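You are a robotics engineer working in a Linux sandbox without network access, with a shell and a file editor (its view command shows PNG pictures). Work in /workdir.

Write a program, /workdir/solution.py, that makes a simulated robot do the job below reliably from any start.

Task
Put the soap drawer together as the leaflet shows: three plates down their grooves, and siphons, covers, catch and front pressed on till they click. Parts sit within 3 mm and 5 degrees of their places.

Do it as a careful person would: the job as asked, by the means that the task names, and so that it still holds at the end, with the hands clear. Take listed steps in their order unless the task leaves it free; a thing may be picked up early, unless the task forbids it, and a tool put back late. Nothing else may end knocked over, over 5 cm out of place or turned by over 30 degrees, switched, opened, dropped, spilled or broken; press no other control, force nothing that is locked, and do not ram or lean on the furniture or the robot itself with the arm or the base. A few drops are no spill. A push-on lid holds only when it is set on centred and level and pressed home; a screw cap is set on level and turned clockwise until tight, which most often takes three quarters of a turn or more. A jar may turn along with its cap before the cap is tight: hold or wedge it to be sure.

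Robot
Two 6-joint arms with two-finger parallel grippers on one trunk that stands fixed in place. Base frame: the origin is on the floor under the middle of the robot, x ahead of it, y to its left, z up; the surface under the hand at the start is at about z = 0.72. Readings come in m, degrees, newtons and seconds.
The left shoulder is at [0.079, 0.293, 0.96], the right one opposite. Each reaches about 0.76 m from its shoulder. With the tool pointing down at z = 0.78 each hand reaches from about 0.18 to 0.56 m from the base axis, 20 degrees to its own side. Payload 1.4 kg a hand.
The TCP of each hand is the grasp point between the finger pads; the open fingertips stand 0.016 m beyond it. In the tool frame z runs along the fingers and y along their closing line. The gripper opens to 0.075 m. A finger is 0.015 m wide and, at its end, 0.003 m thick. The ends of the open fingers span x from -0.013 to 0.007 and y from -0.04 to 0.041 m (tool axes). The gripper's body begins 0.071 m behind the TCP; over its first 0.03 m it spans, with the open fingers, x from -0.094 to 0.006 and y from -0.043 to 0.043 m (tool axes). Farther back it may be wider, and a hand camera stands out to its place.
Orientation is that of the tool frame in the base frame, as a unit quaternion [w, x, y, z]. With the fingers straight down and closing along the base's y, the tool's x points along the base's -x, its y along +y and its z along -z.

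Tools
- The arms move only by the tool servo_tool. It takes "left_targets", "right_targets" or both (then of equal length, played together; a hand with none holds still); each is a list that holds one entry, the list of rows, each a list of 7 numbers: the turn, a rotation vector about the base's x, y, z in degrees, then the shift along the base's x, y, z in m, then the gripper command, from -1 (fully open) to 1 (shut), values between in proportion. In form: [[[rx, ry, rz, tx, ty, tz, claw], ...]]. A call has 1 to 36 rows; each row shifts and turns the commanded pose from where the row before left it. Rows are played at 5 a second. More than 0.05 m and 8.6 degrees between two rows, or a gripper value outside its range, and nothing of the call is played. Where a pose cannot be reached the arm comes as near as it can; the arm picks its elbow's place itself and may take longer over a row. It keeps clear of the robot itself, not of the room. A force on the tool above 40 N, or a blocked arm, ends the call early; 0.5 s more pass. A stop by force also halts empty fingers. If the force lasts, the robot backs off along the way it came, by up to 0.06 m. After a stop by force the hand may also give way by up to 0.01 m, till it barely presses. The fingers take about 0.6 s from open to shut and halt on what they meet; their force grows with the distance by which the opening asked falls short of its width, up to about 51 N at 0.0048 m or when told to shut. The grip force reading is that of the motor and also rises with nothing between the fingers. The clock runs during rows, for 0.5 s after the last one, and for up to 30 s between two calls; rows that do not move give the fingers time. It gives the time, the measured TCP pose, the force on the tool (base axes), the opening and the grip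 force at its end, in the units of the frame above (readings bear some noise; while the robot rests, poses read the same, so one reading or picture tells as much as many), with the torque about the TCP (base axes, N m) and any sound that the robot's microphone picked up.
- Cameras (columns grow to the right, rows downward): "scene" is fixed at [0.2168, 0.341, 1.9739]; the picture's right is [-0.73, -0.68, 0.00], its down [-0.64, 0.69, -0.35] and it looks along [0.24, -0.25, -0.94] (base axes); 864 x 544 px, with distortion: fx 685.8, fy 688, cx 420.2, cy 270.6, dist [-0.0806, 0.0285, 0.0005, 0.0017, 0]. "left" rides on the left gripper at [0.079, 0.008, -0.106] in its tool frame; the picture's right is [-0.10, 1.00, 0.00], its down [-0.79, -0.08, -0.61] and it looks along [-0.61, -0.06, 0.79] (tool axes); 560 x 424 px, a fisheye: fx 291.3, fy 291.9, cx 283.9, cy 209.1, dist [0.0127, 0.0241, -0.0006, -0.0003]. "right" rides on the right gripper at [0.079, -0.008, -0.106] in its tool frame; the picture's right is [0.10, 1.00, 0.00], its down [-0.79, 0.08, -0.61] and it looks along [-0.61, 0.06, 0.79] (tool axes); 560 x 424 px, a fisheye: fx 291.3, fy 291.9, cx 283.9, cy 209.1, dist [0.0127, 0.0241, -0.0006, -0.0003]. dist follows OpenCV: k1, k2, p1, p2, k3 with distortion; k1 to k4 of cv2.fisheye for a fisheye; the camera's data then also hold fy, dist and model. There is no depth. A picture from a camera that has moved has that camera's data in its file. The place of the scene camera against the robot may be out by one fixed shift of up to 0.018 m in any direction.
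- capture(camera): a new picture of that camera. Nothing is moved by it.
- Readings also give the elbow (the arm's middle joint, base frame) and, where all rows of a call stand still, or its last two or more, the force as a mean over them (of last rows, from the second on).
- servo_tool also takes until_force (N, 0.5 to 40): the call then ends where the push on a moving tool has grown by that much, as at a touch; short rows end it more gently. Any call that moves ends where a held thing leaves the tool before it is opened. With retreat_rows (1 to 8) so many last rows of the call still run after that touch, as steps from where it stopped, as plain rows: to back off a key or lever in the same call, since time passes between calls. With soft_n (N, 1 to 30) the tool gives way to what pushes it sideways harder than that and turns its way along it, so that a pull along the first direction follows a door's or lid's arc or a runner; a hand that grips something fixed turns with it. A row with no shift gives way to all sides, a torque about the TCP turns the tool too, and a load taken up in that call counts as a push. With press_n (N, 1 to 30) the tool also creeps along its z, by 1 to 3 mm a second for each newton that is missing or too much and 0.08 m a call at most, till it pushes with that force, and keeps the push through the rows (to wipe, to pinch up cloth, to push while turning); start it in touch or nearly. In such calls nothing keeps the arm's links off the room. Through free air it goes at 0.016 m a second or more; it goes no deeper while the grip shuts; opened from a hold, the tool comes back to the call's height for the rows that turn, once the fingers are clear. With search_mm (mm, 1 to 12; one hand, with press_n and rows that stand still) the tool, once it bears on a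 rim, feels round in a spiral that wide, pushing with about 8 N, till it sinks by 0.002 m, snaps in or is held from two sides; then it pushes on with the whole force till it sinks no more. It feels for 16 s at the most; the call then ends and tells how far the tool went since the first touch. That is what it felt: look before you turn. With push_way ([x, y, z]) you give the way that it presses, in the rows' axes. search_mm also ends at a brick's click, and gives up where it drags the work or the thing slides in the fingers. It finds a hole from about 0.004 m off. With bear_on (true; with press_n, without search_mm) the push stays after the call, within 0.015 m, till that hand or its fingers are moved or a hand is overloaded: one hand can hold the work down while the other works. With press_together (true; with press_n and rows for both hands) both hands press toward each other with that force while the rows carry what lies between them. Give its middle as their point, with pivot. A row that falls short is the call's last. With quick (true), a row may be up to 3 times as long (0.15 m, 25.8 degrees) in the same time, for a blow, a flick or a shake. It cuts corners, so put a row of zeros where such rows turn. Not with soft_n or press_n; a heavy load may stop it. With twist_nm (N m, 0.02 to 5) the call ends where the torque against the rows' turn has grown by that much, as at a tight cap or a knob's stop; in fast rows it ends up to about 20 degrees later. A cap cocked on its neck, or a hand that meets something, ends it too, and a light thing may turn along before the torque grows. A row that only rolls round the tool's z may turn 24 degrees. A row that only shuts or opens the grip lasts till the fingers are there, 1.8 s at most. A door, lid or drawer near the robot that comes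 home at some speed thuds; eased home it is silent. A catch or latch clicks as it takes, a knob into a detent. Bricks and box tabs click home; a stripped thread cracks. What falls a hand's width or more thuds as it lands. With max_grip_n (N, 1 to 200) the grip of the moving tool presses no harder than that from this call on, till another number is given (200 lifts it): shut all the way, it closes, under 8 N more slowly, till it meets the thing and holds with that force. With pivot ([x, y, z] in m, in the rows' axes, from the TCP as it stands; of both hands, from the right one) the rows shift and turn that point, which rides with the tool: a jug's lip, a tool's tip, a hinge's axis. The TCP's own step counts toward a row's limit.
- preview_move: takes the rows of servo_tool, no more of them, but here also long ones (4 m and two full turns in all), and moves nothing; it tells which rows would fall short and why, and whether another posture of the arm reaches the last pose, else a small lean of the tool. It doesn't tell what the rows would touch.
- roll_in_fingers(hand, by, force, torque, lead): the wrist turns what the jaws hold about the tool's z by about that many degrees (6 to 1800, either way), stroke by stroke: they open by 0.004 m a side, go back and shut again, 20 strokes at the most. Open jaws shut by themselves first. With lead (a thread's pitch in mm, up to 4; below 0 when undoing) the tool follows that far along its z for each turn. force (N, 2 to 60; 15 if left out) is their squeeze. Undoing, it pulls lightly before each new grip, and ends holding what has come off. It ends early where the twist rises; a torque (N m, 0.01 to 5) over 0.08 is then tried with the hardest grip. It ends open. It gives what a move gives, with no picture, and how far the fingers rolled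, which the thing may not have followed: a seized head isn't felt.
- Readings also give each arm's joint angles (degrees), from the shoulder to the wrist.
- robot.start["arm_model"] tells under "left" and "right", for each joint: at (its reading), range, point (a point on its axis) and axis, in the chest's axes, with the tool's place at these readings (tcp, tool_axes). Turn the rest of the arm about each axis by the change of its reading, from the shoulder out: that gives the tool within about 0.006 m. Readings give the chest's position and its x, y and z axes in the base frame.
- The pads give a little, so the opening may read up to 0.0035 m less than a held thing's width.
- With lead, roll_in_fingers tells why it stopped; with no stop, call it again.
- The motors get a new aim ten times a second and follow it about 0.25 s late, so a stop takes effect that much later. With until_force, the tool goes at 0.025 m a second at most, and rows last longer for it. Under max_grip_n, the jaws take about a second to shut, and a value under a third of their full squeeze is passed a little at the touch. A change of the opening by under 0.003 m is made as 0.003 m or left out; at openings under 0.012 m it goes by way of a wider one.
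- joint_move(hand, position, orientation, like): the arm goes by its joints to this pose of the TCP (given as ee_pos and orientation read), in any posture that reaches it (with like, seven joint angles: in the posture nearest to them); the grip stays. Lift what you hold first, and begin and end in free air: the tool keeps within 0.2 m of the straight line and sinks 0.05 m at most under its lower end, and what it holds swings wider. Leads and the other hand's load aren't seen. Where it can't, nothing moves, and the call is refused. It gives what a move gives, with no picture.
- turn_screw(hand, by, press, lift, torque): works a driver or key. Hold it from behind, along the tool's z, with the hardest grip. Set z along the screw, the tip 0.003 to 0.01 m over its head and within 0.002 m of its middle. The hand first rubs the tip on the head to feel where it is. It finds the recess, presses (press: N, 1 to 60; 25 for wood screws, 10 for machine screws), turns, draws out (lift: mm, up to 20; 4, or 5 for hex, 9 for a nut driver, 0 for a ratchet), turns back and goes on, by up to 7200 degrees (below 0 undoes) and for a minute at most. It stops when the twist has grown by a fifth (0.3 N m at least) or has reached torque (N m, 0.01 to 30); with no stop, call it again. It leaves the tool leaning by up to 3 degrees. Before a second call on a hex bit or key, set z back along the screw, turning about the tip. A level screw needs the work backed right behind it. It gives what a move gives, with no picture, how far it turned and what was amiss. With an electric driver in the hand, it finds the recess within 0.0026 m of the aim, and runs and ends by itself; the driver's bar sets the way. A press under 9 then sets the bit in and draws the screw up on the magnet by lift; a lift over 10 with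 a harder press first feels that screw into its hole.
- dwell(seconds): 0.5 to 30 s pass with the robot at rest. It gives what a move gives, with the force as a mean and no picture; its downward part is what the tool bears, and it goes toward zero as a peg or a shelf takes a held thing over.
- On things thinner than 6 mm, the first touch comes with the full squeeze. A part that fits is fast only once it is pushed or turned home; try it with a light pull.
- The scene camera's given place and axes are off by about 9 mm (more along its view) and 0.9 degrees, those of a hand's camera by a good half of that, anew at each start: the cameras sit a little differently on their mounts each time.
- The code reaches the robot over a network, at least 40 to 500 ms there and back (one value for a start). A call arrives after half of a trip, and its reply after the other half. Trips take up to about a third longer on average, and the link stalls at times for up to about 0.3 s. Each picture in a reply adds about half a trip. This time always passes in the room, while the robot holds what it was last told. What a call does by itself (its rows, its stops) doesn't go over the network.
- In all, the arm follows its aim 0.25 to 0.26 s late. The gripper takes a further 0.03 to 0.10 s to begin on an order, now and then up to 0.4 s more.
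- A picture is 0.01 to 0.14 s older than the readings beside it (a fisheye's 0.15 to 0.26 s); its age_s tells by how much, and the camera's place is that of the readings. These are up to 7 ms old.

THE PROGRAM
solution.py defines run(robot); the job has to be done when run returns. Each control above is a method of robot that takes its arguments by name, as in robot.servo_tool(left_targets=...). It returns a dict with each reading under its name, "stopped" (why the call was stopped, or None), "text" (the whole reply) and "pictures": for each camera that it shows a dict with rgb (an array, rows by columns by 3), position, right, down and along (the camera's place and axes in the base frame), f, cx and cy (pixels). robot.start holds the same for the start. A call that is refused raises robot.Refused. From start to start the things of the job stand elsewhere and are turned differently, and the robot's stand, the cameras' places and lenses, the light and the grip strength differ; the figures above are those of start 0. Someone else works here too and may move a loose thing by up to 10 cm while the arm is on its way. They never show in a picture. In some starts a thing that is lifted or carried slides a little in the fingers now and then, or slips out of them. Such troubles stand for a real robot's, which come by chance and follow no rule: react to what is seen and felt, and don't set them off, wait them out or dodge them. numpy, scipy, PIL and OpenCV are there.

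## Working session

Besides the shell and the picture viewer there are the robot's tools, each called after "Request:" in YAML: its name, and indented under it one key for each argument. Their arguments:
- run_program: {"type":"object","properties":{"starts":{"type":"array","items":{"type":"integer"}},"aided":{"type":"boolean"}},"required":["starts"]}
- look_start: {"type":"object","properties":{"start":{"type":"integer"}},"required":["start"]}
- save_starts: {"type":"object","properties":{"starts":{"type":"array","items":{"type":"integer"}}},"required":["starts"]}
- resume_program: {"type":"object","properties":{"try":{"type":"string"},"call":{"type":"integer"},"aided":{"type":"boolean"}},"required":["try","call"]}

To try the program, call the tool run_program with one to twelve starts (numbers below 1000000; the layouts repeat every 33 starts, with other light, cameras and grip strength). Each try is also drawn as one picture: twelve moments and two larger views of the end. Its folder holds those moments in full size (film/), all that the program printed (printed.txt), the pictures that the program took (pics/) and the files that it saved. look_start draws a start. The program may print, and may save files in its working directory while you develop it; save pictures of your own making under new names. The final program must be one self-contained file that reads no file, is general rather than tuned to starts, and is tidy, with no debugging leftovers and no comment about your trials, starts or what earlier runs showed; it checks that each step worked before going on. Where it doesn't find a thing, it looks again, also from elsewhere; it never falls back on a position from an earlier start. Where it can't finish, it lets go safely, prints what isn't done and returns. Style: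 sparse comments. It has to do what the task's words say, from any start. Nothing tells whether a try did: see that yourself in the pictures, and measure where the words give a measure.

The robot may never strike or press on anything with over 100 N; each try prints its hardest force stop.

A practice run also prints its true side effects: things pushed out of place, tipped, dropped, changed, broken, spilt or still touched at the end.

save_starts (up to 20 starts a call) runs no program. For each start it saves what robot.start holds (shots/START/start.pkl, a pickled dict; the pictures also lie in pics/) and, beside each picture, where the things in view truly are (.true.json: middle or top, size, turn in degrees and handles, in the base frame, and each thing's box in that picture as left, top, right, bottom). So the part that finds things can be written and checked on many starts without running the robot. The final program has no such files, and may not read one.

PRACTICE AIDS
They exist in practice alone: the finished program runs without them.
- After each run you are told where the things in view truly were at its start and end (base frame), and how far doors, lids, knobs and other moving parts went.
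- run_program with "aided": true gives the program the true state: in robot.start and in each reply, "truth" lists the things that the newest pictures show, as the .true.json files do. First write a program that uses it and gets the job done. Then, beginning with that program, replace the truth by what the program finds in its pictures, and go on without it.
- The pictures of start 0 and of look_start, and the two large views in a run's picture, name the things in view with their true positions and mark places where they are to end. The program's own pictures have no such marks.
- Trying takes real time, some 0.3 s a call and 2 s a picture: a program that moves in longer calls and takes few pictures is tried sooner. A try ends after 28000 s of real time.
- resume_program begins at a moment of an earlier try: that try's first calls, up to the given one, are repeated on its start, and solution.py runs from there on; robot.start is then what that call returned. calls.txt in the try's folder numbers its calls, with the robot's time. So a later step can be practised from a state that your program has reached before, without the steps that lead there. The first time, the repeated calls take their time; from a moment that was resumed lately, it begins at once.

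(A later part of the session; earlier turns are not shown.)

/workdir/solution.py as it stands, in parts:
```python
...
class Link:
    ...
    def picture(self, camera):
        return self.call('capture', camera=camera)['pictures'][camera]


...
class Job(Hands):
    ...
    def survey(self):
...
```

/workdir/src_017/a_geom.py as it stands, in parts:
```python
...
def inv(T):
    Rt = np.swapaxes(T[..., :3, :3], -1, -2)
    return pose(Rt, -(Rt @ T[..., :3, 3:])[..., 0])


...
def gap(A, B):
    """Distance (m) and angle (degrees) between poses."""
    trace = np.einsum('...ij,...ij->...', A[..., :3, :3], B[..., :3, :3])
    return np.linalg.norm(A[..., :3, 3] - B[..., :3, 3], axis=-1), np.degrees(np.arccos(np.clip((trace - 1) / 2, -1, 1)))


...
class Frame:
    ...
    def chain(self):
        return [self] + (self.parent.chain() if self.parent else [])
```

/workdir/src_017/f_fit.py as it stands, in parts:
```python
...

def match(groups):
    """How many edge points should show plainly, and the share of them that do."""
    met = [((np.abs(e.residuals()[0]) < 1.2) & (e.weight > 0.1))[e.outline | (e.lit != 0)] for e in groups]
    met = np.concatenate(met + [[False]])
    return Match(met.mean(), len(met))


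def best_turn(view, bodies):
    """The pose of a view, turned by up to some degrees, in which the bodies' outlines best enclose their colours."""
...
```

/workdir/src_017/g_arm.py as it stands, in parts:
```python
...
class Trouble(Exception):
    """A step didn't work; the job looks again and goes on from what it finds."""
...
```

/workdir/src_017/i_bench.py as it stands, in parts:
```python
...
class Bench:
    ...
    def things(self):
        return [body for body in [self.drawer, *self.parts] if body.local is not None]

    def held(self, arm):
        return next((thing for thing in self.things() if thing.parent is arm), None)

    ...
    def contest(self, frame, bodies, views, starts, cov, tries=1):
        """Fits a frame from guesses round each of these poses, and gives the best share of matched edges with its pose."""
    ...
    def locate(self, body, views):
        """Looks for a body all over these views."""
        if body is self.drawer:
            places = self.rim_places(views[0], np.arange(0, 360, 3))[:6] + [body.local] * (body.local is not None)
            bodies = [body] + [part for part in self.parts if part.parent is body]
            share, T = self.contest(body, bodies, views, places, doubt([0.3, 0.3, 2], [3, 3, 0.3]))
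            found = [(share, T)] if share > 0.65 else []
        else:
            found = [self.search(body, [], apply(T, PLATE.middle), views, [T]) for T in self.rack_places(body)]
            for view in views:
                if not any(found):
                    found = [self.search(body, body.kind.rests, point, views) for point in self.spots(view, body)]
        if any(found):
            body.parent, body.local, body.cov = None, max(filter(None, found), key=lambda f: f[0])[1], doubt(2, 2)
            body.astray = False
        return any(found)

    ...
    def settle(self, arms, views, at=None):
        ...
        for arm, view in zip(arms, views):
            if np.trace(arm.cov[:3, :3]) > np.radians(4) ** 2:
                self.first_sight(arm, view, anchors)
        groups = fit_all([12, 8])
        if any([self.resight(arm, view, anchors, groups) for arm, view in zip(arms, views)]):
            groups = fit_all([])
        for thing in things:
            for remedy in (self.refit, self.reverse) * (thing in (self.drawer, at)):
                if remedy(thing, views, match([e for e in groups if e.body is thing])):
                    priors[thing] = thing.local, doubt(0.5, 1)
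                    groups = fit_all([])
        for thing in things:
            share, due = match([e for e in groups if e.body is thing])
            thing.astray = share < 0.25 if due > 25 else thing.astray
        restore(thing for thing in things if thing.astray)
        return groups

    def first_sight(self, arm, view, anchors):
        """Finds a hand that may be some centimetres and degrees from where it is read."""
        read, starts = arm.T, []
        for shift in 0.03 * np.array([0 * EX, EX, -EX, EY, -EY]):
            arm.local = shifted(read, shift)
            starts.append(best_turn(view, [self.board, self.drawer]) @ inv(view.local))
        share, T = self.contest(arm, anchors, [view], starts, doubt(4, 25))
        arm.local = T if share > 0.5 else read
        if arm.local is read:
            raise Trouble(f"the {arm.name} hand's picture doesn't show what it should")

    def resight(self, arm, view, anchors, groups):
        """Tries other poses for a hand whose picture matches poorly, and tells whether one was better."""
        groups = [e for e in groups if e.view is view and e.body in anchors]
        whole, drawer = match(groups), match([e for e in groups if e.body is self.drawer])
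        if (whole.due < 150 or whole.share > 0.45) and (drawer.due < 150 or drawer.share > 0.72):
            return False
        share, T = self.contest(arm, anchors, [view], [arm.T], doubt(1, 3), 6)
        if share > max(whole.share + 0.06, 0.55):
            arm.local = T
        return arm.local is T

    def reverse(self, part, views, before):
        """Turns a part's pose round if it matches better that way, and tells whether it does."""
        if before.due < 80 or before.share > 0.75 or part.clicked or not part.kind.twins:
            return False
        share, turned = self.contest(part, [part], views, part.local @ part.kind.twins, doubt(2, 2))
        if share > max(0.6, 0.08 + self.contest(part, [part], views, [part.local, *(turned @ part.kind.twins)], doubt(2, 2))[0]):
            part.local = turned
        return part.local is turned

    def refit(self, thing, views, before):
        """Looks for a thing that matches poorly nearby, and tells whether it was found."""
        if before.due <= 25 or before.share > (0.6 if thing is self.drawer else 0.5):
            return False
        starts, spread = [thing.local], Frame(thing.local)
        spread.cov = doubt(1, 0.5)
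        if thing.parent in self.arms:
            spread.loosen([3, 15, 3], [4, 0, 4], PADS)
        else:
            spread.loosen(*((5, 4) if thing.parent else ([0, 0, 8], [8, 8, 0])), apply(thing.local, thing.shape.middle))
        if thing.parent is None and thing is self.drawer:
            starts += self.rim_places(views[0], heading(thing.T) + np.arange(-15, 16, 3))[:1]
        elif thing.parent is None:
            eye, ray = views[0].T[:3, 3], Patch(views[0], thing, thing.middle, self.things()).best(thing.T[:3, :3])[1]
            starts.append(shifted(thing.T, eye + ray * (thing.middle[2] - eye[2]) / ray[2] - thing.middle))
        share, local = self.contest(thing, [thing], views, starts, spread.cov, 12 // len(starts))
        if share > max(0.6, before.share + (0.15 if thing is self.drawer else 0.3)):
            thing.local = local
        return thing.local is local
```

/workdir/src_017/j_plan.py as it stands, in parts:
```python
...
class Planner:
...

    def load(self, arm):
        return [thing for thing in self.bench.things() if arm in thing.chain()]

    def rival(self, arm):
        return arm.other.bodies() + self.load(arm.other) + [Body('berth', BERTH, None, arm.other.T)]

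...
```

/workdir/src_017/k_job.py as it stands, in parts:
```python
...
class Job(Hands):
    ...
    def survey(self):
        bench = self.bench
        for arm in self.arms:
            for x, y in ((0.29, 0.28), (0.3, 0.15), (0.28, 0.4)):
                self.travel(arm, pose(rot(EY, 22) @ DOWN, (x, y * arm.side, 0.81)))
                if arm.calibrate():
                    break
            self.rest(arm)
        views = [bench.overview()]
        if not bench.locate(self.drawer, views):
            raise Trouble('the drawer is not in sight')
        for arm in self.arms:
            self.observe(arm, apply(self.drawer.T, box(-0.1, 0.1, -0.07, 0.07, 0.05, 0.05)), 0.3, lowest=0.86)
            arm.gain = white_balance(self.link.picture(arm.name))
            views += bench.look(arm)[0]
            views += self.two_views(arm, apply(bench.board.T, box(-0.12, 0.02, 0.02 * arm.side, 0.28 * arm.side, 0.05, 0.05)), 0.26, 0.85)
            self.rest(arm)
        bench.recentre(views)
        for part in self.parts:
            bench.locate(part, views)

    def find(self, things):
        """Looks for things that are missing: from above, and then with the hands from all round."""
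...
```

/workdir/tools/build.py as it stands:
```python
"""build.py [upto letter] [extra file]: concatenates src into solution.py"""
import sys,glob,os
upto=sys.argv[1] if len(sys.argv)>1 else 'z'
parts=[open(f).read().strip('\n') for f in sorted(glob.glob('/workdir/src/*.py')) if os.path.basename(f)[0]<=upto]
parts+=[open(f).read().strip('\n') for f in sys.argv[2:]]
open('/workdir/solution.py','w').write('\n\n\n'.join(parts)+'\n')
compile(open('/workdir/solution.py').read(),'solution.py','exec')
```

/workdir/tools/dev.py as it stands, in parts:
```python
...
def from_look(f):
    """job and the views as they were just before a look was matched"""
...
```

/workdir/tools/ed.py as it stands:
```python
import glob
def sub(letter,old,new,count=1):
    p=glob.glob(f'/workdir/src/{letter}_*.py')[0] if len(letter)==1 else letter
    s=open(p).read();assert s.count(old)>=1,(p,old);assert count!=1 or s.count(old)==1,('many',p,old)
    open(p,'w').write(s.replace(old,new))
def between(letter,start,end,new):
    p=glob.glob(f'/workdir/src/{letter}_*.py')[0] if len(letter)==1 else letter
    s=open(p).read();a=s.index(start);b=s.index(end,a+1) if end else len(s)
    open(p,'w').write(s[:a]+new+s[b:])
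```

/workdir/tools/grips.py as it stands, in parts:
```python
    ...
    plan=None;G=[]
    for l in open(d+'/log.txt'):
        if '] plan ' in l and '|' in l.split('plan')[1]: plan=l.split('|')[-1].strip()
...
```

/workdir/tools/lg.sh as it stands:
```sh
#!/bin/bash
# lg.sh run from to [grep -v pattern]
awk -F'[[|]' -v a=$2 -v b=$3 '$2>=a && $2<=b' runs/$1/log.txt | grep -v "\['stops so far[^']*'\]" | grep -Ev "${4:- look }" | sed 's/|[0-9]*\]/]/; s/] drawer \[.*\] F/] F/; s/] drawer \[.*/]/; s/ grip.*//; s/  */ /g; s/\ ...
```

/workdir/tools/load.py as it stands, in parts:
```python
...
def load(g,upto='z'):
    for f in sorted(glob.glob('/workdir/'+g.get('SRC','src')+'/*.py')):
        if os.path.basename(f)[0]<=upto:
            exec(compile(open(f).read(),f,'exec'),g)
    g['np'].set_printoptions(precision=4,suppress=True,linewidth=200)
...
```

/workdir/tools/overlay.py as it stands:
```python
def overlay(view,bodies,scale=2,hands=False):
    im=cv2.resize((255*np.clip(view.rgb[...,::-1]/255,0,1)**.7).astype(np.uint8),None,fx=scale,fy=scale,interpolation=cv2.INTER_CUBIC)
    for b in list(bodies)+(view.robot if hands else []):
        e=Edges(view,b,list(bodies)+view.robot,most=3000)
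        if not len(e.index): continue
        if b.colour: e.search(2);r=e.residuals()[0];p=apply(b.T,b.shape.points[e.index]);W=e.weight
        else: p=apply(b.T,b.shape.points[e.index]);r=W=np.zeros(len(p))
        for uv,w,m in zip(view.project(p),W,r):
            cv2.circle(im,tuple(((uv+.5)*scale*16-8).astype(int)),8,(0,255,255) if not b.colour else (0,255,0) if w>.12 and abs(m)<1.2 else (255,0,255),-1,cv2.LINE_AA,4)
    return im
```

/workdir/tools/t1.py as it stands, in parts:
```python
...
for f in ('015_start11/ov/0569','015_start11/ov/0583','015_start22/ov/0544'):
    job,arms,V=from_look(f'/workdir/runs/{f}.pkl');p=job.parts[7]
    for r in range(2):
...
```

```bash
cd /workdir/tools && export OMP_NUM_THREADS=1 && cat load.py && cat > relook.py <<'EOF'
"""relook.py out.pkl 'glob' : settles the recorded looks in which the drawer matched poorly, and saves the results"""
from dev import *
import re,os
R={}
for d in sorted(glob.glob('/workdir/runs/'+sys.argv[2])):
    calls=set()
    for l in open(d+'/log.txt'):
        n=int(l[1:l.index('|')]) if '|' in l[:8] else 0
        if '] contest drawer' in l: calls.add(n)
        if '] look' in l:
            S=[(k,float(s),int(u)) for k,s,u in re.findall(r'(\w+):([\d.]+)/(\d+)',l) if k!='boar']
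            if S and sum(s*u for k,s,u in S)/sum(u for k,s,u in S)<0.63: calls.add(n)
    for n in sorted(calls):
        f=f'{d}/ov/{n:04d}.pkl'
        if not os.path.exists(f): continue
        job,arms,V=from_look(f);B=job.bench
        if not any(p.parent is B.drawer for p in B.parts): continue
        at=pickle.load(open(f,'rb'))['at'];at=([t for t in B.things() if t.name==at]+[None])[0]
        try: G=B.settle(arms,V,at)
        except Trouble: continue
        R[d[14:],n]=dict(rel=[inv(B.drawer.T)@a.T for a in arms],drawer=B.drawer.T,astray=[t.name for t in B.things() if t.astray],own=tuple(match([e for e in G if e.body is B.drawer])),all=tuple(match([e for e in G if B.drawer in e.body.chain()])))
    pickle.dump(R,open(sys.argv[1],'wb'));print(d,len(R),flush=True)
EOF
(python3 relook.py ../tmp/old.pkl '01[57]_*' > ../tmp/old.txt 2>&1 &) ; sleep 15; PYTHONPATH=. python3 - <<'EOF'
from ed import *
sub('i','''    def held(self, arm):
''','''    def borne_by(self, frame):
        return [thing for thing in self.things() if frame in thing.chain()]

    def held(self, arm):
''')
sub('i','''            bodies = [body] + [part for part in self.parts if part.parent is body]
            share, T = self.contest(body, bodies, views''','''            share, T = self.contest(body, self.borne_by(body), views''')
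sub('i','match([e for e in groups if e.body is thing])','match([e for e in groups if thing in e.body.chain()])',0)
sub('i','self.contest(thing, [thing], views, starts','self.contest(thing, self.borne_by(thing), views, starts')
sub('j','''    def load(self, arm):
        return [thing for thing in self.bench.things() if arm in thing.chain()]

''','')
sub('j','self.load(','self.bench.borne_by(',0)
EOF
timeout 560 python3 relook.py ../tmp/new.pkl '017_start16' ; cat ../tmp/old.txt; (python3 relook.py ../tmp/new.pkl '01[57]_*' > ../tmp/new.txt 2>&1 &)
```

```text
import os
os.environ["OMP_NUM_THREADS"]=os.environ["OPENBLAS_NUM_THREADS"]="1"
import glob,os
def load(g,upto='z'):
    for f in sorted(glob.glob('/workdir/'+g.get('SRC','src')+'/*.py')):
        if os.path.basename(f)[0]<=upto:
            exec(compile(open(f).read(),f,'exec'),g)
    g['np'].set_printoptions(precision=4,suppress=True,linewidth=200)
def picture(f):
    import json,cv2
    d=json.load(open(f[:-4]+'.json'));d['rgb']=cv2.imread(f)[...,::-1].copy();return d
/workdir/runs/017_start16 9
```

```bash
cd /workdir && W=260 tools/lg.sh 017_start26 146 160 'contest'; echo; W=260 tools/lg.sh 017_start28 60 76 'contest'; echo;  W=200 tools/lg.sh 017_start50 296 320 'contest|look'; grep -h "plan" runs/017_start23/log.txt | sed -n 7,8p
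```

```text
[147] look right moved [0.1 -0.3 0.2] [0.1 -0. -0.] boar:0.53/81 draw:0.95/410 comb:0.74/61 divi:0.73/121 gate:0.89/19 siph:0.75/138 cove:0.53/17 cove:0.70/214 fron:0.89/164 ['front siphon'] 0.7s
[147] look left moved [-0.1 -0.1 0.2] [0. 0. 0.] boar:0.53/73 draw:0.96/334 comb:0.82/207 divi:0.58/111 gate:0.93/106 siph:0.00/41 cove:0.73/22 fron:0.88/220 ['front siphon'] 0.7s
[147] offset [1.1 -0.4 29.4] [0. -0.2 -0.4] F[-0.5 -2. 0.8]
[151] look right moved [3. 2.3 5.2] [0.8 -0.7 -0.] boar:0.68/80 draw:0.95/415 comb:0.66/62 divi:0.71/110 siph:0.77/137 cove:0.65/17 cove:0.68/203 fron:0.90/138 ['front siphon'] 1.1s
[151] look left moved [0.5 0.9 -0.6] [-0.1 0. -0.1] boar:0.55/75 draw:0.86/311 comb:0.84/200 divi:0.27/103 gate:0.93/106 siph:0.00/41 cove:0.48/23 fron:0.89/217 ['front siphon'] 1.1s
[151] offset [1.1 -0.4 20.] [-0.2 -1.3 -0.] F[0.6 -1.4 19.3]
[151] sink True
[153] set_opening right 34.9 -> 35.0
[157] look right moved [-1.7 -1.5 -5.4] [-0.7 0.6 -0.] boar:0.43/83 draw:0.98/423 comb:0.91/329 divi:0.84/118 gate:0.92/36 siph:0.81/139 cove:0.59/17 cove:0.74/185 fron:0.86/207 ['front siphon'] 0.7s
[157] look left moved [-0.2 -0.5 0.2] [0. 0. 0.] boar:0.62/76 draw:0.97/382 comb:0.81/208 divi:0.82/100 gate:0.92/106 siph:0.00/41 cove:0.64/22 fron:0.83/250 ['front siphon'] 0.7s
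[157] offset [0.3 -0.2 0.2] [0.2 0.1 0.1]
[157] assemble DONE grey divider clicked False t=256
[157] > find
[157] > rest left
[158] > rest right
[160] locate front siphon [350.5 324. 740.] [-7.9 101.8 6.4]
[160] > inspect blue liquid gate
[160] plan right w28 at[-3.1 0. 64.4] z[0.42, -0.0, -0.91] xz-0.42 room46 | right w28 at[-3.1 0. 64.4] z[0.08, 0.38, -0.92] xz-0.38 room53
[160] > pick blue liquid gate

[62] look right moved [-0.5 0.6 -0.5] [-0.1 0.1 -0.2] boar:0.48/33 draw:0.80/454 comb:0.74/109 gate:0.92/113 0.3s
[62] > put_down drawer
[65] look right moved [0.4 -3.9 -0.3] [-0.7 -0. 0.1] boar:0.78/60 draw:0.79/454 siph:0.82/82 siph:0.69/36 cove:0.76/50 cove:0.57/137 fron:0.86/83 0.3s
[70] set_opening right 65.7 -> 65.9
[73] look right moved [-1.8 -1.6 0.7] [-0.2 -0.2 0.1] boar:0.67/82 draw:0.86/616 siph:0.11/44 siph:0.64/33 cove:0.81/58 cove:0.69/114 fron:0.86/74 ['back siphon'] 0.3s
[73] > find
[73] > rest left
[73] > rest right
[75] locate back siphon [628.2 212.2 736.5] [3.8 81.9 -4.3]
[75] > inspect orange lint comb
[75] plan right w28 at[-3.1 0. 64.4] z[0.39, 0.01, -0.92] xz-0.39 room32 | right w28 at[-3.1 0. 64.4] z[-0.02, 0.38, -0.92] xz-0.38 room59
[75] > pick orange lint comb
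[76] set_opening right 43.6 -> 43.7

[301] set_opening left 0.0 -> 15.6
[304] plan left w16 at[-6.4 0.3 52.9] z[-0.32, -0.81, -0.5] xz-0.87 room27
[304] > insert front siphon
[305] servo_tool ['stopped in row 13 (left hand): the held thing left the tool; the commanded pose is now the measured one']
[305] TROUBLE the left arm was stopped on its way
[305] > recover
[306] > find
[306] > rest left
[307] > rest right
[308] locate front siphon [409.6 107.3 740.] [-75.9 79.4 61.5]
[308] locate yellow cover [544.8 343. 728.] [-0. -0. 0.5]
[308] > inspect front siphon
[308] > rest right
[309] set_opening left 75.0 -> 74.9
[315] offset [125.3 -82.8 1.1] [6.2 82.2 -5.4]
[315] plan left w17 at[10. 0. 55.8] z[0.2, -0.39, -0.9] xz0.37 room25 | left w17 at[10. 0. 55.8] z[-0.08, -0.86, -0.5] xz-0.87 room36
[315] > pick front siphon
[316] set_opening left 33.0 -> 33.1
[192|446] plan left w17 at[-10.    0.   55.8] z[0.31, 0.33, -0.89] xz0.36 room8 | left w17 at[-10.    0.   55.8] z[-0.18, -0.85, -0.5] xz-0.87 room24
[219|488] plan left w16 at[-9.6 -0.  55.8] z[-0.2, -0.87, -0.46] xz-0.89 room21
```

```bash
cd /workdir && sleep 570; cat tmp/old.txt tmp/new.txt | cut -c15-
```

```text
015_start11 31
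015_start12 46
015_start15 71
015_start19 78
015_start22 97
015_start37 107
015_start43 123
015_start46 145
015_start7 151
015_start8 166
017_start16 175
017_start18 180
017_start20 186
017_start21 197
017_start23 206
017_start25 215
017_start26 239
017_start27 241
017_start28 249
017_start50 271
015_start11 31
015_start12 46
015_start15 71
015_start19 78
015_start22 97
015_start37 107
015_start43 123
015_start46 145
015_start7 151
015_start8 166
017_start16 175
017_start18 180
017_start20 186
017_start21 197
017_start23 206
017_start25 215
017_start26 239
017_start27 241
017_start28 249
017_start50 271
```

```bash
cd /workdir/tools && cat > cmp.py <<'EOF'
from dev import *
A,B=[pickle.load(open(f'../tmp/{n}.pkl','rb')) for n in ('old','new')]
for k in A:
    if k not in B: continue
    a,b=A[k],B[k];d=max(gap(x,y)[0] for x,y in zip(a['rel'],b['rel']))*1e3
    if d>0.6 or a['astray']!=b['astray']: print(*k,f"{d:.1f}mm own {a['own'][0]:.2f}/{a['own'][1]}>{b['own'][0]:.2f} all {a['all'][0]:.2f}/{a['all'][1]}>{b['all'][0]:.2f}",a['astray'],b['astray'])
EOF
python3 cmp.py
```

```text
015_start22 552 3.9mm own 0.59/111>0.36 all 0.71/261>0.64 [] []
015_start46 658 1.6mm own 0.68/196>0.45 all 0.67/875>0.54 ['teal front'] ['red catch']
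017_start16 664 2.0mm own 0.46/28>0.44 all 0.28/419>0.54 ['yellow cover', 'pink cover'] ['yellow cover']
017_start16 670 3.5mm own 0.00/33>0.03 all 0.32/267>0.43 ['drawer', 'yellow cover'] ['yellow cover']
017_start16 679 1.8mm own 0.07/43>0.07 all 0.35/314>0.52 ['drawer', 'yellow cover'] ['yellow cover']
017_start50 617 1.6mm own 0.67/39>0.49 all 0.56/449>0.68 [] []
```

```bash
cd /workdir/tools && export OMP_NUM_THREADS=1 && PYTHONPATH=. python3 - <<'EOF'
from ed import *
sub('f','''def match(groups):
    """How many edge points should show plainly, and the share of them that do."""
''','''def match(groups, bodies=None):
    """How many edge points should show plainly, and the share of them that do."""
    groups = [e for e in groups if bodies is None or e.body in bodies]
''')
sub('i','''                if remedy(thing, views, match([e for e in groups if thing in e.body.chain()])):''','''                if remedy(thing, views, groups):''')
sub('i','''            share, due = match([e for e in groups if thing in e.body.chain()])''','''            share, due = match(groups, self.witnesses(thing, groups))''')
sub('i','''    def first_sight(''','''    def witnesses(self, thing, groups):
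        """A thing that is mostly hidden is judged together with what it bears."""
        return [thing] if match(groups, [thing]).due > 80 else self.borne_by(thing)

    def first_sight(''')
sub('i','''match(groups), match([e for e in groups if e.body is self.drawer])''','''match(groups), match(groups, [self.drawer])''')
sub('i','''    def reverse(self, part, views, before):
        """Turns a part's pose round if it matches better that way, and tells whether it does."""
''','''    def reverse(self, part, views, groups):
        """Turns a part's pose round if it matches better that way, and tells whether it does."""
        before = match(groups, [part])
''')
sub('i','''    def refit(self, thing, views, before):
        """Looks for a thing that matches poorly nearby, and tells whether it was found."""
''','''    def refit(self, thing, views, groups):
        """Looks for a thing that matches poorly nearby, and tells whether it was found."""
        bodies = self.witnesses(thing, groups)
        before = match(groups, bodies)
''')
sub('i','self.contest(thing, self.borne_by(thing), views, starts','self.contest(thing, bodies, views, starts')
EOF
(python3 relook.py ../tmp/n1.pkl '015_start[24][26]' > /dev/null 2>&1 &) ; python3 relook.py ../tmp/n2.pkl '017_start[15][60]' >/dev/null; sleep 40; python3 -c "
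import pickle
pickle.dump({**pickle.load(open('../tmp/n1.pkl','rb')),**pickle.load(open('../tmp/n2.pkl','rb'))},open('../tmp/new.pkl','wb'))"; python3 cmp.py
```

```text
017_start16 664 2.0mm own 0.46/28>0.44 all 0.28/419>0.54 ['yellow cover', 'pink cover'] ['yellow cover']
017_start16 670 3.5mm own 0.00/33>0.03 all 0.32/267>0.43 ['drawer', 'yellow cover'] ['yellow cover']
017_start16 679 1.8mm own 0.07/43>0.07 all 0.35/314>0.52 ['drawer', 'yellow cover'] ['yellow cover']
017_start50 617 1.6mm own 0.67/39>0.49 all 0.56/449>0.68 [] []
```

```bash
cd /workdir && python3 tools/build.py z exp/dbg.py && cd tools && OMP_NUM_THREADS=1 python3 dry.py 9; rm -rf ../runs/01[0-3]_*/ov; pgrep -f relook
```

```text
9 dra:r58/23 com:r28/30 r28/30 div:r28/8 r28/8 gat:r28/23 r28/23 sip:r17/41 l17/82 r17/64 r17/30 sip:l17/29 l17/53 cov:l5/8 l5/8 cov:l5/30 l5/30 cat:l19/0 r19/75 r19/0 fro:r10/8 r10/8 dra:r58/23 | 2080 rows 217 calls 188 pics 26s
```

Request:
run_program:
  starts: [29,30,31,32,34,35,36,42,44,55]

```text
start 29: the program ran to its end; ended at 209 s after 136 calls; force stops 0; side effects: none; picture: runs/018_start29/film.png
truly, at the start (base frame, m): blue liquid gate middle [0.507, -0.05, 0.76], turned -90.0 degrees; grey divider middle [0.507, -0.162, 0.76], turned -90.0 degrees; orange lint comb middle [0.565, -0.105, 0.76], turned -90.0 degrees; blue siphon cap middle [0.661, 0.3, 0.74], turned -4.0 degrees; pink well cover middle [0.477, 0.235, 0.74], turned -90.0 degrees; blue siphon cap middle [0.556, 0.353, 0.74], turned -97.0 degrees; yellow well cover middle [0.477, 0.323, 0.74], turned -90.0 degrees; red stop catch middle [0.453, 0.397, 0.735], turned 120.0 degrees; teal drawer front middle [0.444, -0.105, 0.762], turned -90.0 degrees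; yellow t-shirt middle [0.566, -0.382, 0.752], its own corners (two of the hem, then the upper outer ends) [[0.57, -0.461, 0.721], [0.562, -0.389, 0.721], [0.664, -0.333, 0.721], [0.489, -0.437, 0.721]], the middle of its top edge [0.589, -0.298, 0.725], 20% lying open
truly, at the end (base frame, m): blue liquid gate middle [0.507, -0.05, 0.76], turned -90.0 degrees; grey divider middle [0.507, -0.162, 0.76], turned -90.0 degrees; orange lint comb middle [0.565, -0.105, 0.76], turned -90.0 degrees; blue siphon cap middle [0.661, 0.3, 0.74], turned -4.0 degrees; pink well cover middle [0.477, 0.235, 0.74], turned -90.0 degrees; blue siphon cap middle [0.556, 0.353, 0.74], turned -97.0 degrees; yellow well cover middle [0.477, 0.323, 0.74], turned -90.0 degrees; red stop catch middle [0.453, 0.397, 0.735], turned 120.0 degrees; teal drawer front middle [0.444, -0.105, 0.762], turned -90.0 degrees; yellow t-shirt middle [0.566, -0.382, 0.752], its own corners (two of the hem, then the upper outer ends) [[0.57, -0.461, 0.721], [0.562, -0.389, 0.721], [0.664, -0.333, 0.721], [0.489, -0.437, 0.721]], the middle of its top edge [0.589, -0.298, 0.725], 20% lying open
Stopped: the drawer is not in sight.
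Not done: orange lint comb, grey divider, blue liquid gate, back siphon, front siphon, yellow cover, pink cover, red catch, teal front

start 30: the program ran to its end; ended at 192 s after 136 calls; force stops 0; side effects: none; picture: runs/018_start30/film.png
truly, at the start (base frame, m): blue liquid gate middle [0.507, -0.1, 0.76], turned -90.0 degrees; grey divider middle [0.507, -0.212, 0.76], turned -90.0 degrees; orange lint comb middle [0.565, -0.155, 0.76], turned -90.0 degrees; blue siphon cap middle [0.646, 0.211, 0.74], turned -42.0 degrees; pink well cover middle [0.477, 0.185, 0.74], turned -90.0 degrees; blue siphon cap middle [0.501, 0.42, 0.734], turned 106.0 degrees; yellow well cover middle [0.477, 0.273, 0.74], turned -90.0 degrees; red stop catch middle [0.463, 0.331, 0.735], turned -121.0 degrees; teal drawer front middle [0.444, -0.155, 0.762], turned -90.0 degrees; yellow t-shirt middle [0.566, -0.432, 0.752], its own corners (two of the hem, then the upper outer ends) [[0.57, -0.511, 0.721], [0.562, -0.439, 0.721], [0.664, -0.383, 0.721], [0.489, -0.487, 0.721]], the middle of its top edge [0.588, -0.348, 0.725], 20% lying open
truly, at the end (base frame, m): blue liquid gate middle [0.507, -0.1, 0.76], turned -90.0 degrees; grey divider middle [0.507, -0.212, 0.76], turned -90.0 degrees; orange lint comb middle [0.565, -0.155, 0.76], turned -90.0 degrees; blue siphon cap middle [0.646, 0.211, 0.74], turned -42.0 degrees; pink well cover middle [0.477, 0.185, 0.74], turned -90.0 degrees; blue siphon cap middle [0.501, 0.42, 0.734], turned 106.0 degrees; yellow well cover middle [0.477, 0.273, 0.74], turned -90.0 degrees; red stop catch middle [0.463, 0.331, 0.735], turned -121.0 degrees; teal drawer front middle [0.444, -0.155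, 0.762], turned -90.0 degrees; yellow t-shirt middle [0.566, -0.432, 0.752], its own corners (two of the hem, then the upper outer ends) [[0.57, -0.511, 0.721], [0.562, -0.439, 0.721], [0.664, -0.383, 0.721], [0.489, -0.487, 0.721]], the middle of its top edge [0.588, -0.348, 0.725], 20% lying open
Stopped: the drawer is not in sight.
Not done: orange lint comb, grey divider, blue liquid gate, back siphon, front siphon, yellow cover, pink cover, red catch, teal front

start 31: the program ran to its end; ended at 192 s after 136 calls; force stops 0; side effects: none; picture: runs/018_start31/film.png
truly, at the start (base frame, m): blue liquid gate middle [0.507, -0.2, 0.76], turned -90.0 degrees; grey divider middle [0.507, -0.312, 0.76], turned -90.0 degrees; orange lint comb middle [0.565, -0.255, 0.76], turned -90.0 degrees; blue siphon cap middle [0.642, -0.183, 0.74], turned -79.0 degrees; pink well cover middle [0.477, 0.085, 0.74], turned -90.0 degrees; blue siphon cap middle [0.448, 0.308, 0.733], turned 19.0 degrees; yellow well cover middle [0.477, 0.173, 0.74], turned -90.0 degrees; red stop catch middle [0.47, 0.242, 0.743], turned -90.0 degrees; teal drawer front middle [0.443, -0.257, 0.739], turned 73.0 degrees; yellow t-shirt middle [0.566, -0.532, 0.752], its own corners (two of the hem, then the upper outer ends) [[0.57, -0.611, 0.721], [0.562, -0.539, 0.721], [0.664, -0.483, 0.721], [0.489, -0.587, 0.721]], the middle of its top edge [0.588, -0.448, 0.725], 20% lying open; white soap drawer middle [0.541, -0.05, 0.753], turned -90.0 degrees; green work board middle [0.58, -0.05, 0.731], turned -90.0 degrees
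truly, at the end (base frame, m): blue liquid gate middle [0.507, -0.2, 0.76], turned -90.0 degrees; grey divider middle [0.507, -0.312, 0.76], turned -90.0 degrees; orange lint comb middle [0.565, -0.255, 0.76], turned -90.0 degrees; blue siphon cap middle [0.642, -0.183, 0.74], turned -79.0 degrees; pink well cover middle [0.477, 0.085, 0.74], turned -90.0 degrees; blue siphon cap middle [0.448, 0.308, 0.733], turned 19.0 degrees; yellow well cover middle [0.477, 0.173, 0.74], turned -90.0 degrees; red stop catch middle [0.47, 0.242, 0.743], turned -90.0 degrees; teal drawer front middle [0.443, -0.257, 0.739], turned 73.0 degrees; yellow t-shirt middle [0.566, -0.532, 0.752], its own corners (two of the hem, then the upper outer ends) [[0.57, -0.611, 0.721], [0.562, -0.539, 0.721], [0.664, -0.483, 0.721], [0.489, -0.587, 0.721]], the middle of its top edge [0.588, -0.448, 0.725], 20% lying open
Stopped: the drawer is not in sight.
Not done: orange lint comb, grey divider, blue liquid gate, back siphon, front siphon, yellow cover, pink cover, red catch, teal front

start 32: the program ran to its end; ended at 229 s after 136 calls; force stops 0; side effects: none; picture: runs/018_start32/film.png
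truly, at the start (base frame, m): blue liquid gate middle [0.507, -0.05, 0.76], turned -90.0 degrees; grey divider middle [0.507, -0.162, 0.76], turned -90.0 degrees; orange lint comb middle [0.565, -0.105, 0.76], turned -90.0 degrees; blue siphon cap middle [0.654, 0.218, 0.74], turned -20.0 degrees; pink well cover middle [0.477, 0.235, 0.74], turned -90.0 degrees; blue siphon cap middle [0.422, 0.444, 0.734], turned 143.0 degrees; yellow well cover middle [0.477, 0.323, 0.74], turned -90.0 degrees; red stop catch middle [0.47, 0.392, 0.743], turned -90.0 degrees; teal drawer front middle [0.444, -0.105, 0.762], turned -90.0 degrees; white soap drawer middle [0.542, 0.1, 0.753], turned -90.0 degrees; green work board middle [0.58, 0.1, 0.731], turned -90.0 degrees
truly, at the end (base frame, m): blue liquid gate middle [0.507, -0.05, 0.76], turned -90.0 degrees; grey divider middle [0.507, -0.162, 0.76], turned -90.0 degrees; orange lint comb middle [0.565, -0.105, 0.76], turned -90.0 degrees; blue siphon cap middle [0.654, 0.218, 0.74], turned -20.0 degrees; pink well cover middle [0.477, 0.235, 0.74], turned -90.0 degrees; blue siphon cap middle [0.422, 0.444, 0.734], turned 143.0 degrees; yellow well cover middle [0.477, 0.323, 0.74], turned -90.0 degrees; red stop catch middle [0.47, 0.392, 0.743], turned -90.0 degrees; teal drawer front middle [0.444, -0.105, 0.762], turned -90.0 degrees; yellow t-shirt middle [0.566, -0.382, 0.752], its own corners (two of the hem, then the upper outer ends) [[0.57, -0.461, 0.721], [0.562, -0.389, 0.721], [0.664, -0.333, 0.721], [0.489, -0.437, 0.721]], the middle of its top edge [0.588, -0.298, 0.725], 20% lying open
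Stopped: the drawer is not in sight.
Not done: orange lint comb, grey divider, blue liquid gate, back siphon, front siphon, yellow cover, pink cover, red catch, teal front

start 34: the program ran to its end; ended at 224 s after 136 calls; force stops 0; side effects: none; picture: runs/018_start34/film.png
truly, at the start (base frame, m): blue liquid gate middle [0.507, -0.2, 0.76], turned -90.0 degrees; grey divider middle [0.507, -0.312, 0.76], turned -90.0 degrees; orange lint comb middle [0.565, -0.255, 0.76], turned -90.0 degrees; blue siphon cap middle [0.64, 0.092, 0.74], turned -45.0 degrees; pink well cover middle [0.477, 0.085, 0.74], turned -90.0 degrees; blue siphon cap middle [0.552, 0.328, 0.732], turned -116.0 degrees; yellow well cover middle [0.477, 0.173, 0.74], turned -90.0 degrees; red stop catch middle [0.46, 0.252, 0.735], turned 148.0 degrees; teal drawer front middle [0.444, -0.255, 0.762], turned -90.0 degrees; white soap drawer middle [0.541, -0.05, 0.753], turned -90.0 degrees; green work board middle [0.58, -0.05, 0.731], turned -90.0 degrees; yellow t-shirt middle [0.566, -0.532, 0.752], its own corners (two of the hem, then the upper outer ends) [[0.57, -0.611, 0.721], [0.562, -0.539, 0.721], [0.664, -0.483, 0.721], [0.489, -0.587, 0.721]], the middle of its top edge [0.588, -0.448, 0.725], 20% lying open
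truly, at the end (base frame, m): blue liquid gate middle [0.507, -0.2, 0.76], turned -90.0 degrees; grey divider middle [0.507, -0.312, 0.76], turned -90.0 degrees; orange lint comb middle [0.565, -0.255, 0.76], turned -90.0 degrees; blue siphon cap middle [0.64, 0.092, 0.74], turned -45.0 degrees; pink well cover middle [0.477, 0.085, 0.74], turned -90.0 degrees; blue siphon cap middle [0.552, 0.328, 0.732], turned -116.0 degrees; yellow well cover middle [0.477, 0.173, 0.74], turned -90.0 degrees; red stop catch middle [0.46, 0.252, 0.735], turned 148.0 degrees; teal drawer front middle [0.444, -0.255, 0.762], turned -90.0 degrees; yellow t-shirt middle [0.566, -0.532, 0.752], its own corners (two of the hem, then the upper outer ends) [[0.57, -0.611, 0.721], [0.562, -0.539, 0.721], [0.664, -0.483, 0.721], [0.489, -0.587, 0.721]], the middle of its top edge [0.588, -0.448, 0.725], 20% lying open
Stopped: the drawer is not in sight.
Not done: orange lint comb, grey divider, blue liquid gate, back siphon, front siphon, yellow cover, pink cover, red catch, teal front

start 35: the program ran to its end; ended at 195 s after 136 calls; force stops 0; side effects: none; picture: runs/018_start35/film.png
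truly, at the start (base frame, m): blue liquid gate middle [0.507, -0.1, 0.76], turned -90.0 degrees; grey divider middle [0.507, -0.212, 0.76], turned -90.0 degrees; orange lint comb middle [0.565, -0.155, 0.76], turned -90.0 degrees; blue siphon cap middle [0.669, 0.209, 0.74], turned -16.0 degrees; pink well cover middle [0.477, 0.185, 0.74], turned -90.0 degrees; blue siphon cap middle [0.365, 0.324, 0.734], turned 154.0 degrees; yellow well cover middle [0.477, 0.273, 0.74], turned -90.0 degrees; red stop catch middle [0.47, 0.342, 0.743], turned -90.0 degrees; teal drawer front middle [0.444, -0.155, 0.762], turned -90.0 degrees; yellow t-shirt middle [0.566, -0.432, 0.752], its own corners (two of the hem, then the upper outer ends) [[0.57, -0.511, 0.721], [0.562, -0.439, 0.721], [0.664, -0.383, 0.721], [0.489, -0.487, 0.721]], the middle of its top edge [0.589, -0.348, 0.725], 20% lying open
truly, at the end (base frame, m): blue liquid gate middle [0.507, -0.1, 0.76], turned -90.0 degrees; grey divider middle [0.507, -0.212, 0.76], turned -90.0 degrees; orange lint comb middle [0.565, -0.155, 0.76], turned -90.0 degrees; blue siphon cap middle [0.669, 0.209, 0.74], turned -16.0 degrees; pink well cover middle [0.477, 0.185, 0.74], turned -90.0 degrees; blue siphon cap middle [0.365, 0.324, 0.734], turned 154.0 degrees; yellow well cover middle [0.477, 0.273, 0.74], turned -90.0 degrees; red stop catch middle [0.47, 0.342, 0.743], turned -90.0 degrees; teal drawer front middle [0.444, -0.155, 0.762], turned -90.0 degrees; yellow t-shirt middle [0.566, -0.432, 0.752], its own corners (two of the hem, then the upper outer ends) [[0.57, -0.511, 0.721], [0.562, -0.439, 0.721], [0.664, -0.383, 0.721], [0.489, -0.487, 0.721]], the middle of its top edge [0.589, -0.348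, 0.725], 20% lying open
Stopped: the drawer is not in sight.
Not done: orange lint comb, grey divider, blue liquid gate, back siphon, front siphon, yellow cover, pink cover, red catch, teal front

start 36: the program ran to its end; ended at 232 s after 136 calls; force stops 0; side effects: none; picture: runs/018_start36/film.png
truly, at the start (base frame, m): blue liquid gate middle [0.507, -0.1, 0.76], turned -90.0 degrees; grey divider middle [0.507, -0.212, 0.76], turned -90.0 degrees; orange lint comb middle [0.565, -0.155, 0.76], turned -90.0 degrees; blue siphon cap middle [0.57, 0.19, 0.756], turned -90.0 degrees; pink well cover middle [0.477, 0.185, 0.74], turned -90.0 degrees; blue siphon cap middle [0.393, 0.23, 0.734], turned -127.0 degrees; yellow well cover middle [0.477, 0.273, 0.74], turned -90.0 degrees; red stop catch middle [0.47, 0.342, 0.743], turned -90.0 degrees; teal drawer front middle [0.444, -0.155, 0.762], turned -90.0 degrees; yellow t-shirt middle [0.566, -0.432, 0.752], its own corners (two of the hem, then the upper outer ends) [[0.57, -0.511, 0.721], [0.562, -0.439, 0.721], [0.664, -0.383, 0.721], [0.489, -0.487, 0.721]], the middle of its top edge [0.589, -0.348, 0.725], 20% lying open
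truly, at the end (base frame, m): blue liquid gate middle [0.507, -0.1, 0.76], turned -90.0 degrees; grey divider middle [0.507, -0.212, 0.76], turned -90.0 degrees; orange lint comb middle [0.565, -0.155, 0.76], turned -90.0 degrees; blue siphon cap middle [0.57, 0.19, 0.756], turned -90.0 degrees; pink well cover middle [0.477, 0.185, 0.74], turned -90.0 degrees; blue siphon cap middle [0.393, 0.23, 0.734], turned -127.0 degrees; yellow well cover middle [0.477, 0.273, 0.74], turned -90.0 degrees; red stop catch middle [0.47, 0.342, 0.743], turned -90.0 degrees; teal drawer front middle [0.444, -0.155, 0.762], turned -90.0 degrees; yellow t-shirt middle [0.566, -0.432, 0.752], its own corners (two of the hem, then the upper outer ends) [[0.57, -0.511, 0.721], [0.562, -0.439, 0.721], [0.664, -0.383, 0.721], [0.489, -0.487, 0.721]], the middle of its top edge [0.589, -0.348, 0.725], 20% lying open
Stopped: the drawer is not in sight.
Not done: orange lint comb, grey divider, blue liquid gate, back siphon, front siphon, yellow cover, pink cover, red catch, teal front

start 42: the program ran to its end; ended at 224 s after 136 calls; force stops 0; side effects: none; picture: runs/018_start42/film.png
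truly, at the start (base frame, m): blue liquid gate middle [0.557, -0.2, 0.76], turned -90.0 degrees; grey divider middle [0.557, -0.312, 0.76], turned -90.0 degrees; orange lint comb middle [0.615, -0.255, 0.76], turned -90.0 degrees; blue siphon cap middle [0.69, -0.186, 0.74], turned 150.0 degrees; pink well cover middle [0.527, 0.085, 0.74], turned -90.0 degrees; blue siphon cap middle [0.446, 0.251, 0.732], turned 150.0 degrees; yellow well cover middle [0.527, 0.173, 0.74], turned -90.0 degrees; red stop catch middle [0.517, 0.26, 0.735], turned 101.0 degrees; teal drawer front middle [0.494, -0.255, 0.762], turned -90.0 degrees
truly, at the end (base frame, m): blue liquid gate middle [0.557, -0.2, 0.76], turned -90.0 degrees; grey divider middle [0.557, -0.312, 0.76], turned -90.0 degrees; orange lint comb middle [0.615, -0.255, 0.76], turned -90.0 degrees; blue siphon cap middle [0.69, -0.186, 0.74], turned 150.0 degrees; pink well cover middle [0.527, 0.085, 0.74], turned -90.0 degrees; blue siphon cap middle [0.446, 0.251, 0.732], turned 150.0 degrees; yellow well cover middle [0.527, 0.173, 0.74], turned -90.0 degrees; red stop catch middle [0.517, 0.26, 0.735], turned 101.0 degrees; teal drawer front middle [0.494, -0.255, 0.762], turned -90.0 degrees; yellow t-shirt middle [0.616, -0.532, 0.752], its own corners (two of the hem, then the upper outer ends) [[0.62, -0.611, 0.721], [0.612, -0.539, 0.721], [0.714, -0.483, 0.721], [0.539, -0.587, 0.721]], the middle of its top edge [0.638, -0.448, 0.725], 20% lying open
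Stopped: the drawer is not in sight.
Not done: orange lint comb, grey divider, blue liquid gate, back siphon, front siphon, yellow cover, pink cover, red catch, teal front

start 44: the program ran to its end; ended at 218 s after 136 calls; force stops 0; side effects: none; picture: runs/018_start44/film.png
truly, at the start (base frame, m): blue liquid gate middle [0.507, -0.05, 0.76], turned -90.0 degrees; grey divider middle [0.507, -0.162, 0.76], turned -90.0 degrees; orange lint comb middle [0.565, -0.105, 0.76], turned -90.0 degrees; blue siphon cap middle [0.619, -0.052, 0.74], turned 170.0 degrees; pink well cover middle [0.477, 0.235, 0.74], turned -90.0 degrees; blue siphon cap middle [0.518, 0.461, 0.734], turned 175.0 degrees; yellow well cover middle [0.477, 0.323, 0.74], turned -90.0 degrees; red stop catch middle [0.485, 0.409, 0.735], turned 76.0 degrees; teal drawer front middle [0.463, -0.076, 0.739], turned 91.0 degrees; white soap drawer middle [0.542, 0.1, 0.753], turned -90.0 degrees; green work board middle [0.58, 0.1, 0.731], turned -90.0 degrees; yellow t-shirt middle [0.566, -0.382, 0.752], its own corners (two of the hem, then the upper outer ends) [[0.57, -0.461, 0.721], [0.562, -0.389, 0.721], [0.664, -0.333, 0.721], [0.489, -0.437, 0.721]], the middle of its top edge [0.588, -0.298, 0.725], 20% lying open
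truly, at the end (base frame, m): blue liquid gate middle [0.507, -0.05, 0.76], turned -90.0 degrees; grey divider middle [0.507, -0.162, 0.76], turned -90.0 degrees; orange lint comb middle [0.565, -0.105, 0.76], turned -90.0 degrees; blue siphon cap middle [0.619, -0.052, 0.74], turned 170.0 degrees; pink well cover middle [0.477, 0.235, 0.74], turned -90.0 degrees; blue siphon cap middle [0.518, 0.461, 0.734], turned 175.0 degrees; yellow well cover middle [0.477, 0.323, 0.74], turned -90.0 degrees; red stop catch middle [0.485, 0.409, 0.735], turned 76.0 degrees; teal drawer front middle [0.463, -0.076, 0.739], turned 91.0 degrees; yellow t-shirt middle [0.566, -0.382, 0.752], its own corners (two of the hem, then the upper outer ends) [[0.57, -0.461, 0.721], [0.562, -0.389, 0.721], [0.664, -0.333, 0.721], [0.489, -0.437, 0.721]], the middle of its top edge [0.588, -0.298, 0.725], 20% lying open
Stopped: the drawer is not in sight.
Not done: orange lint comb, grey divider, blue liquid gate, back siphon, front siphon, yellow cover, pink cover, red catch, teal front

start 55: the program ran to its end; ended at 199 s after 136 calls; force stops 0; side effects: none; picture: runs/018_start55/film.png
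truly, at the start (base frame, m): blue liquid gate middle [0.507, -0.1, 0.76], turned -90.0 degrees; grey divider middle [0.507, -0.212, 0.76], turned -90.0 degrees; orange lint comb middle [0.565, -0.155, 0.76], turned -90.0 degrees; blue siphon cap middle [0.624, 0.264, 0.74], turned -166.0 degrees; pink well cover middle [0.477, 0.185, 0.74], turned -90.0 degrees; blue siphon cap middle [0.506, 0.37, 0.739], turned 136.0 degrees; yellow well cover middle [0.477, 0.273, 0.74], turned -90.0 degrees; red stop catch middle [0.458, 0.358, 0.735], turned 75.0 degrees; teal drawer front middle [0.444, -0.155, 0.762], turned -90.0 degrees; yellow t-shirt middle [0.566, -0.432, 0.752], its own corners (two of the hem, then the upper outer ends) [[0.57, -0.511, 0.721], [0.562, -0.439, 0.721], [0.664, -0.383, 0.721], [0.489, -0.487, 0.721]], the middle of its top edge [0.588, -0.348, 0.725], 20% lying open
truly, at the end (base frame, m): blue liquid gate middle [0.507, -0.1, 0.76], turned -90.0 degrees; grey divider middle [0.507, -0.212, 0.76], turned -90.0 degrees; orange lint comb middle [0.565, -0.155, 0.76], turned -90.0 degrees; blue siphon cap middle [0.624, 0.264, 0.74], turned -166.0 degrees; pink well cover middle [0.477, 0.185, 0.74], turned -90.0 degrees; blue siphon cap middle [0.506, 0.37, 0.739], turned 136.0 degrees; yellow well cover middle [0.477, 0.273, 0.74], turned -90.0 degrees; red stop catch middle [0.458, 0.358, 0.735], turned 75.0 degrees; teal drawer front middle [0.444, -0.155, 0.762], turned -90.0 degrees; yellow t-shirt middle [0.566, -0.432, 0.752], its own corners (two of the hem, then the upper outer ends) [[0.57, -0.511, 0.721], [0.562, -0.439, 0.721], [0.664, -0.383, 0.721], [0.489, -0.487, 0.721]], the middle of its top edge [0.588, -0.348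, 0.725], 20% lying open
Stopped: the drawer is not in sight.
Not done: orange lint comb, grey divider, blue liquid gate, back siphon, front siphon, yellow cover, pink cover, red catch, teal front
```

```bash
cd /workdir/tools && export OMP_NUM_THREADS=1 && PYTHONPATH=. python3 - <<'EOF'
from ed import *
sub('i','''        return [thing for thing in self.things() if frame in thing.chain()]''','''        return [body for body in [self.drawer, *self.parts] if frame in body.chain()]''')
sub('i','''best_turn(view, [self.board, self.drawer])''','''best_turn(view, [body for body in anchors if body in (self.board, self.drawer)])''')
sub('k','''        if not bench.locate(self.drawer, views):
            raise Trouble('the drawer is not in sight')
''','''        if not bench.locate(self.drawer, views):
            self.find([self.drawer])
        if self.drawer.local is None:
            raise Trouble('the drawer is not in sight')
''')
EOF
ls ../runs/018_start29/pics | head -20; cat surv.py; head -22 ../runs/017_start16/calls.txt | tr '\n' ';'
```

```text
000_left.json
000_left.png
000_right.json
000_right.png
000_scene.json
000_scene.png
005_left.json
005_left.png
008_left.json
008_left.png
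015_right.json
015_right.png
018_right.json
018_right.png
021_scene.json
021_scene.png
026_left.json
026_left.png
029_left.json
029_left.png
"""surv.py runglob..: re-run the survey's locating"""
from insp import *
import re,os
def survey_views(r):
    d=f'/workdir/runs/{r}';ns=sorted(int(f[-8:-4]) for f in glob.glob(d+'/ov/*.pkl'))[:6]
    job,V=views_of(r,ns);j0,_,_=from_look(f'{d}/ov/{ns[0]:04d}.pkl')
    pic=picture(sorted(glob.glob(d+'/pics/*_scene.png'))[1]);s=View(pic,white_balance(pic));s.local=pickle.load(open(f'{d}/ov/{ns[0]:04d}.pkl','rb'))['scene']
    for a in j0.arms: a.local=a.home
    s.robot=[b.frozen() for a in j0.arms for b in a.bodies()]
    return job,[s]+V
if __name__=='__main__':
  G=Bench.search.__globals__;_m=G['match'];C=[]
  def m(groups):
    r=_m(groups);f=sys._getframe(1).f_locals
    if 'trial' in f:
        t=f['trial'];C.append((r.share,*np.sum([q.score(t.T) for q in f['patches']],0),t.T))
    return r
  G['match']=m
  def one(B,p,V):
    C.clear();ok=B.locate(p,V);c=[c for c in C if ok and (c[3]==p.T).all()] or sorted(C,key=lambda c:-c[0]) or [(0,0,1)]
    return ('%.0f,%.0f,%.0f'%tuple(apply(inv(B.board.T),p.middle)*1e3) if ok else 'NONE')+'(%.0f %.0f)'%(c[0][0]*100,100*c[0][1]/c[0][2])
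  for g in sys.argv[1:]:
    for d in sorted(glob.glob('/workdir/runs/'+g)):
        r=d.split('/')[-1]
        if not os.path.exists(d+'/ov'): continue
        job,V=survey_views(r);B=job.bench;t=time.time()
        out=[f'{p.name[:2]}:'+one(B,p,V[:1] if os.environ.get('SCENE') else V) for p in B.parts]
        print(r,' '.join(out),f'{time.time()-t:.0f}s',flush=True)
1 3.1 s servo_tool;2 4.6 s servo_tool;3 5.7 s dwell;4 5.7 s capture;5 7.1 s servo_tool;6 8.2 s dwell;7 8.2 s capture;8 11.6 s servo_tool;9 14.4 s servo_tool;10 15.8 s servo_tool;11 16.8 s dwell;12 16.9 s capture;13 18.1 s servo_tool;14 19.1 s dwell;15 19.2 s capture;16 22.6 s servo_tool;17 22.7 s capture;18 28.2 s servo_tool;19 28.3 s capture;20 29.4 s dwell;21 29.5 s capture;22 33.3 s servo_tool;
```

```bash
cd /workdir/tools && export OMP_NUM_THREADS=1 && cat > smoke.py <<'EOF'
"""runs the survey and the first pick of the built solution.py on recorded pictures, then a dry run"""
from dry import *
import importlib.util
sp=importlib.util.spec_from_file_location('sol','/workdir/solution.py');os.chdir('/workdir/tmp');sol=importlib.util.module_from_spec(sp);sp.loader.exec_module(sol)
r,n='017_start20',20
class Replay(Dry):
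    P={c:sorted(glob.glob(f'/workdir/runs/{r}/pics/*_{c}.png'))[1:] for c in ('left','right','scene')}
    def capture(s,camera): s.calls+=1;return dict(pictures={camera:picture(s.P[camera].pop(0))},text='',stopped=None)
rb=Replay(pickle.load(open(f'/workdir/shots/{n}/start.pkl','rb')));job=sol.Job(rb);job.survey()
print(rb.calls,[(p.name[:6],p.local is not None and (p.middle*1e3).round().astype(int).tolist()) for p in [job.drawer]+job.parts])
EOF
cd .. && python3 tools/build.py z exp/dbg.py && cd tools && python3 smoke.py && python3 dry.py 31
```

```text
39 [('drawer', [545, 55, 753]), ('orange', [572, -150, 759]), ('grey d', [515, -207, 759]), ('blue l', [513, -95, 759]), ('back s', [572, 195, 757]), ('front ', [464, 404, 734]), ('yellow', [479, 276, 741]), ('pink c', [479, 189, 742]), ('red ca', [470, 345, 745]), ('teal f', [451, -151, 761])]
31 dra:r58/23 com:r28/23 r28/23 div:r28/8 r28/8 gat:r28/8 r28/8 sip:r17/38 l17/34 l17/15 sip:l17/20 l17/68 cov:l5/8 l5/8 cov:l5/8 l5/8 cat:l15/0 l15/0 fro:r68/17 l10/49 l10/15 dra:r58/23 | 1961 rows 213 calls 187 pics 22s
```

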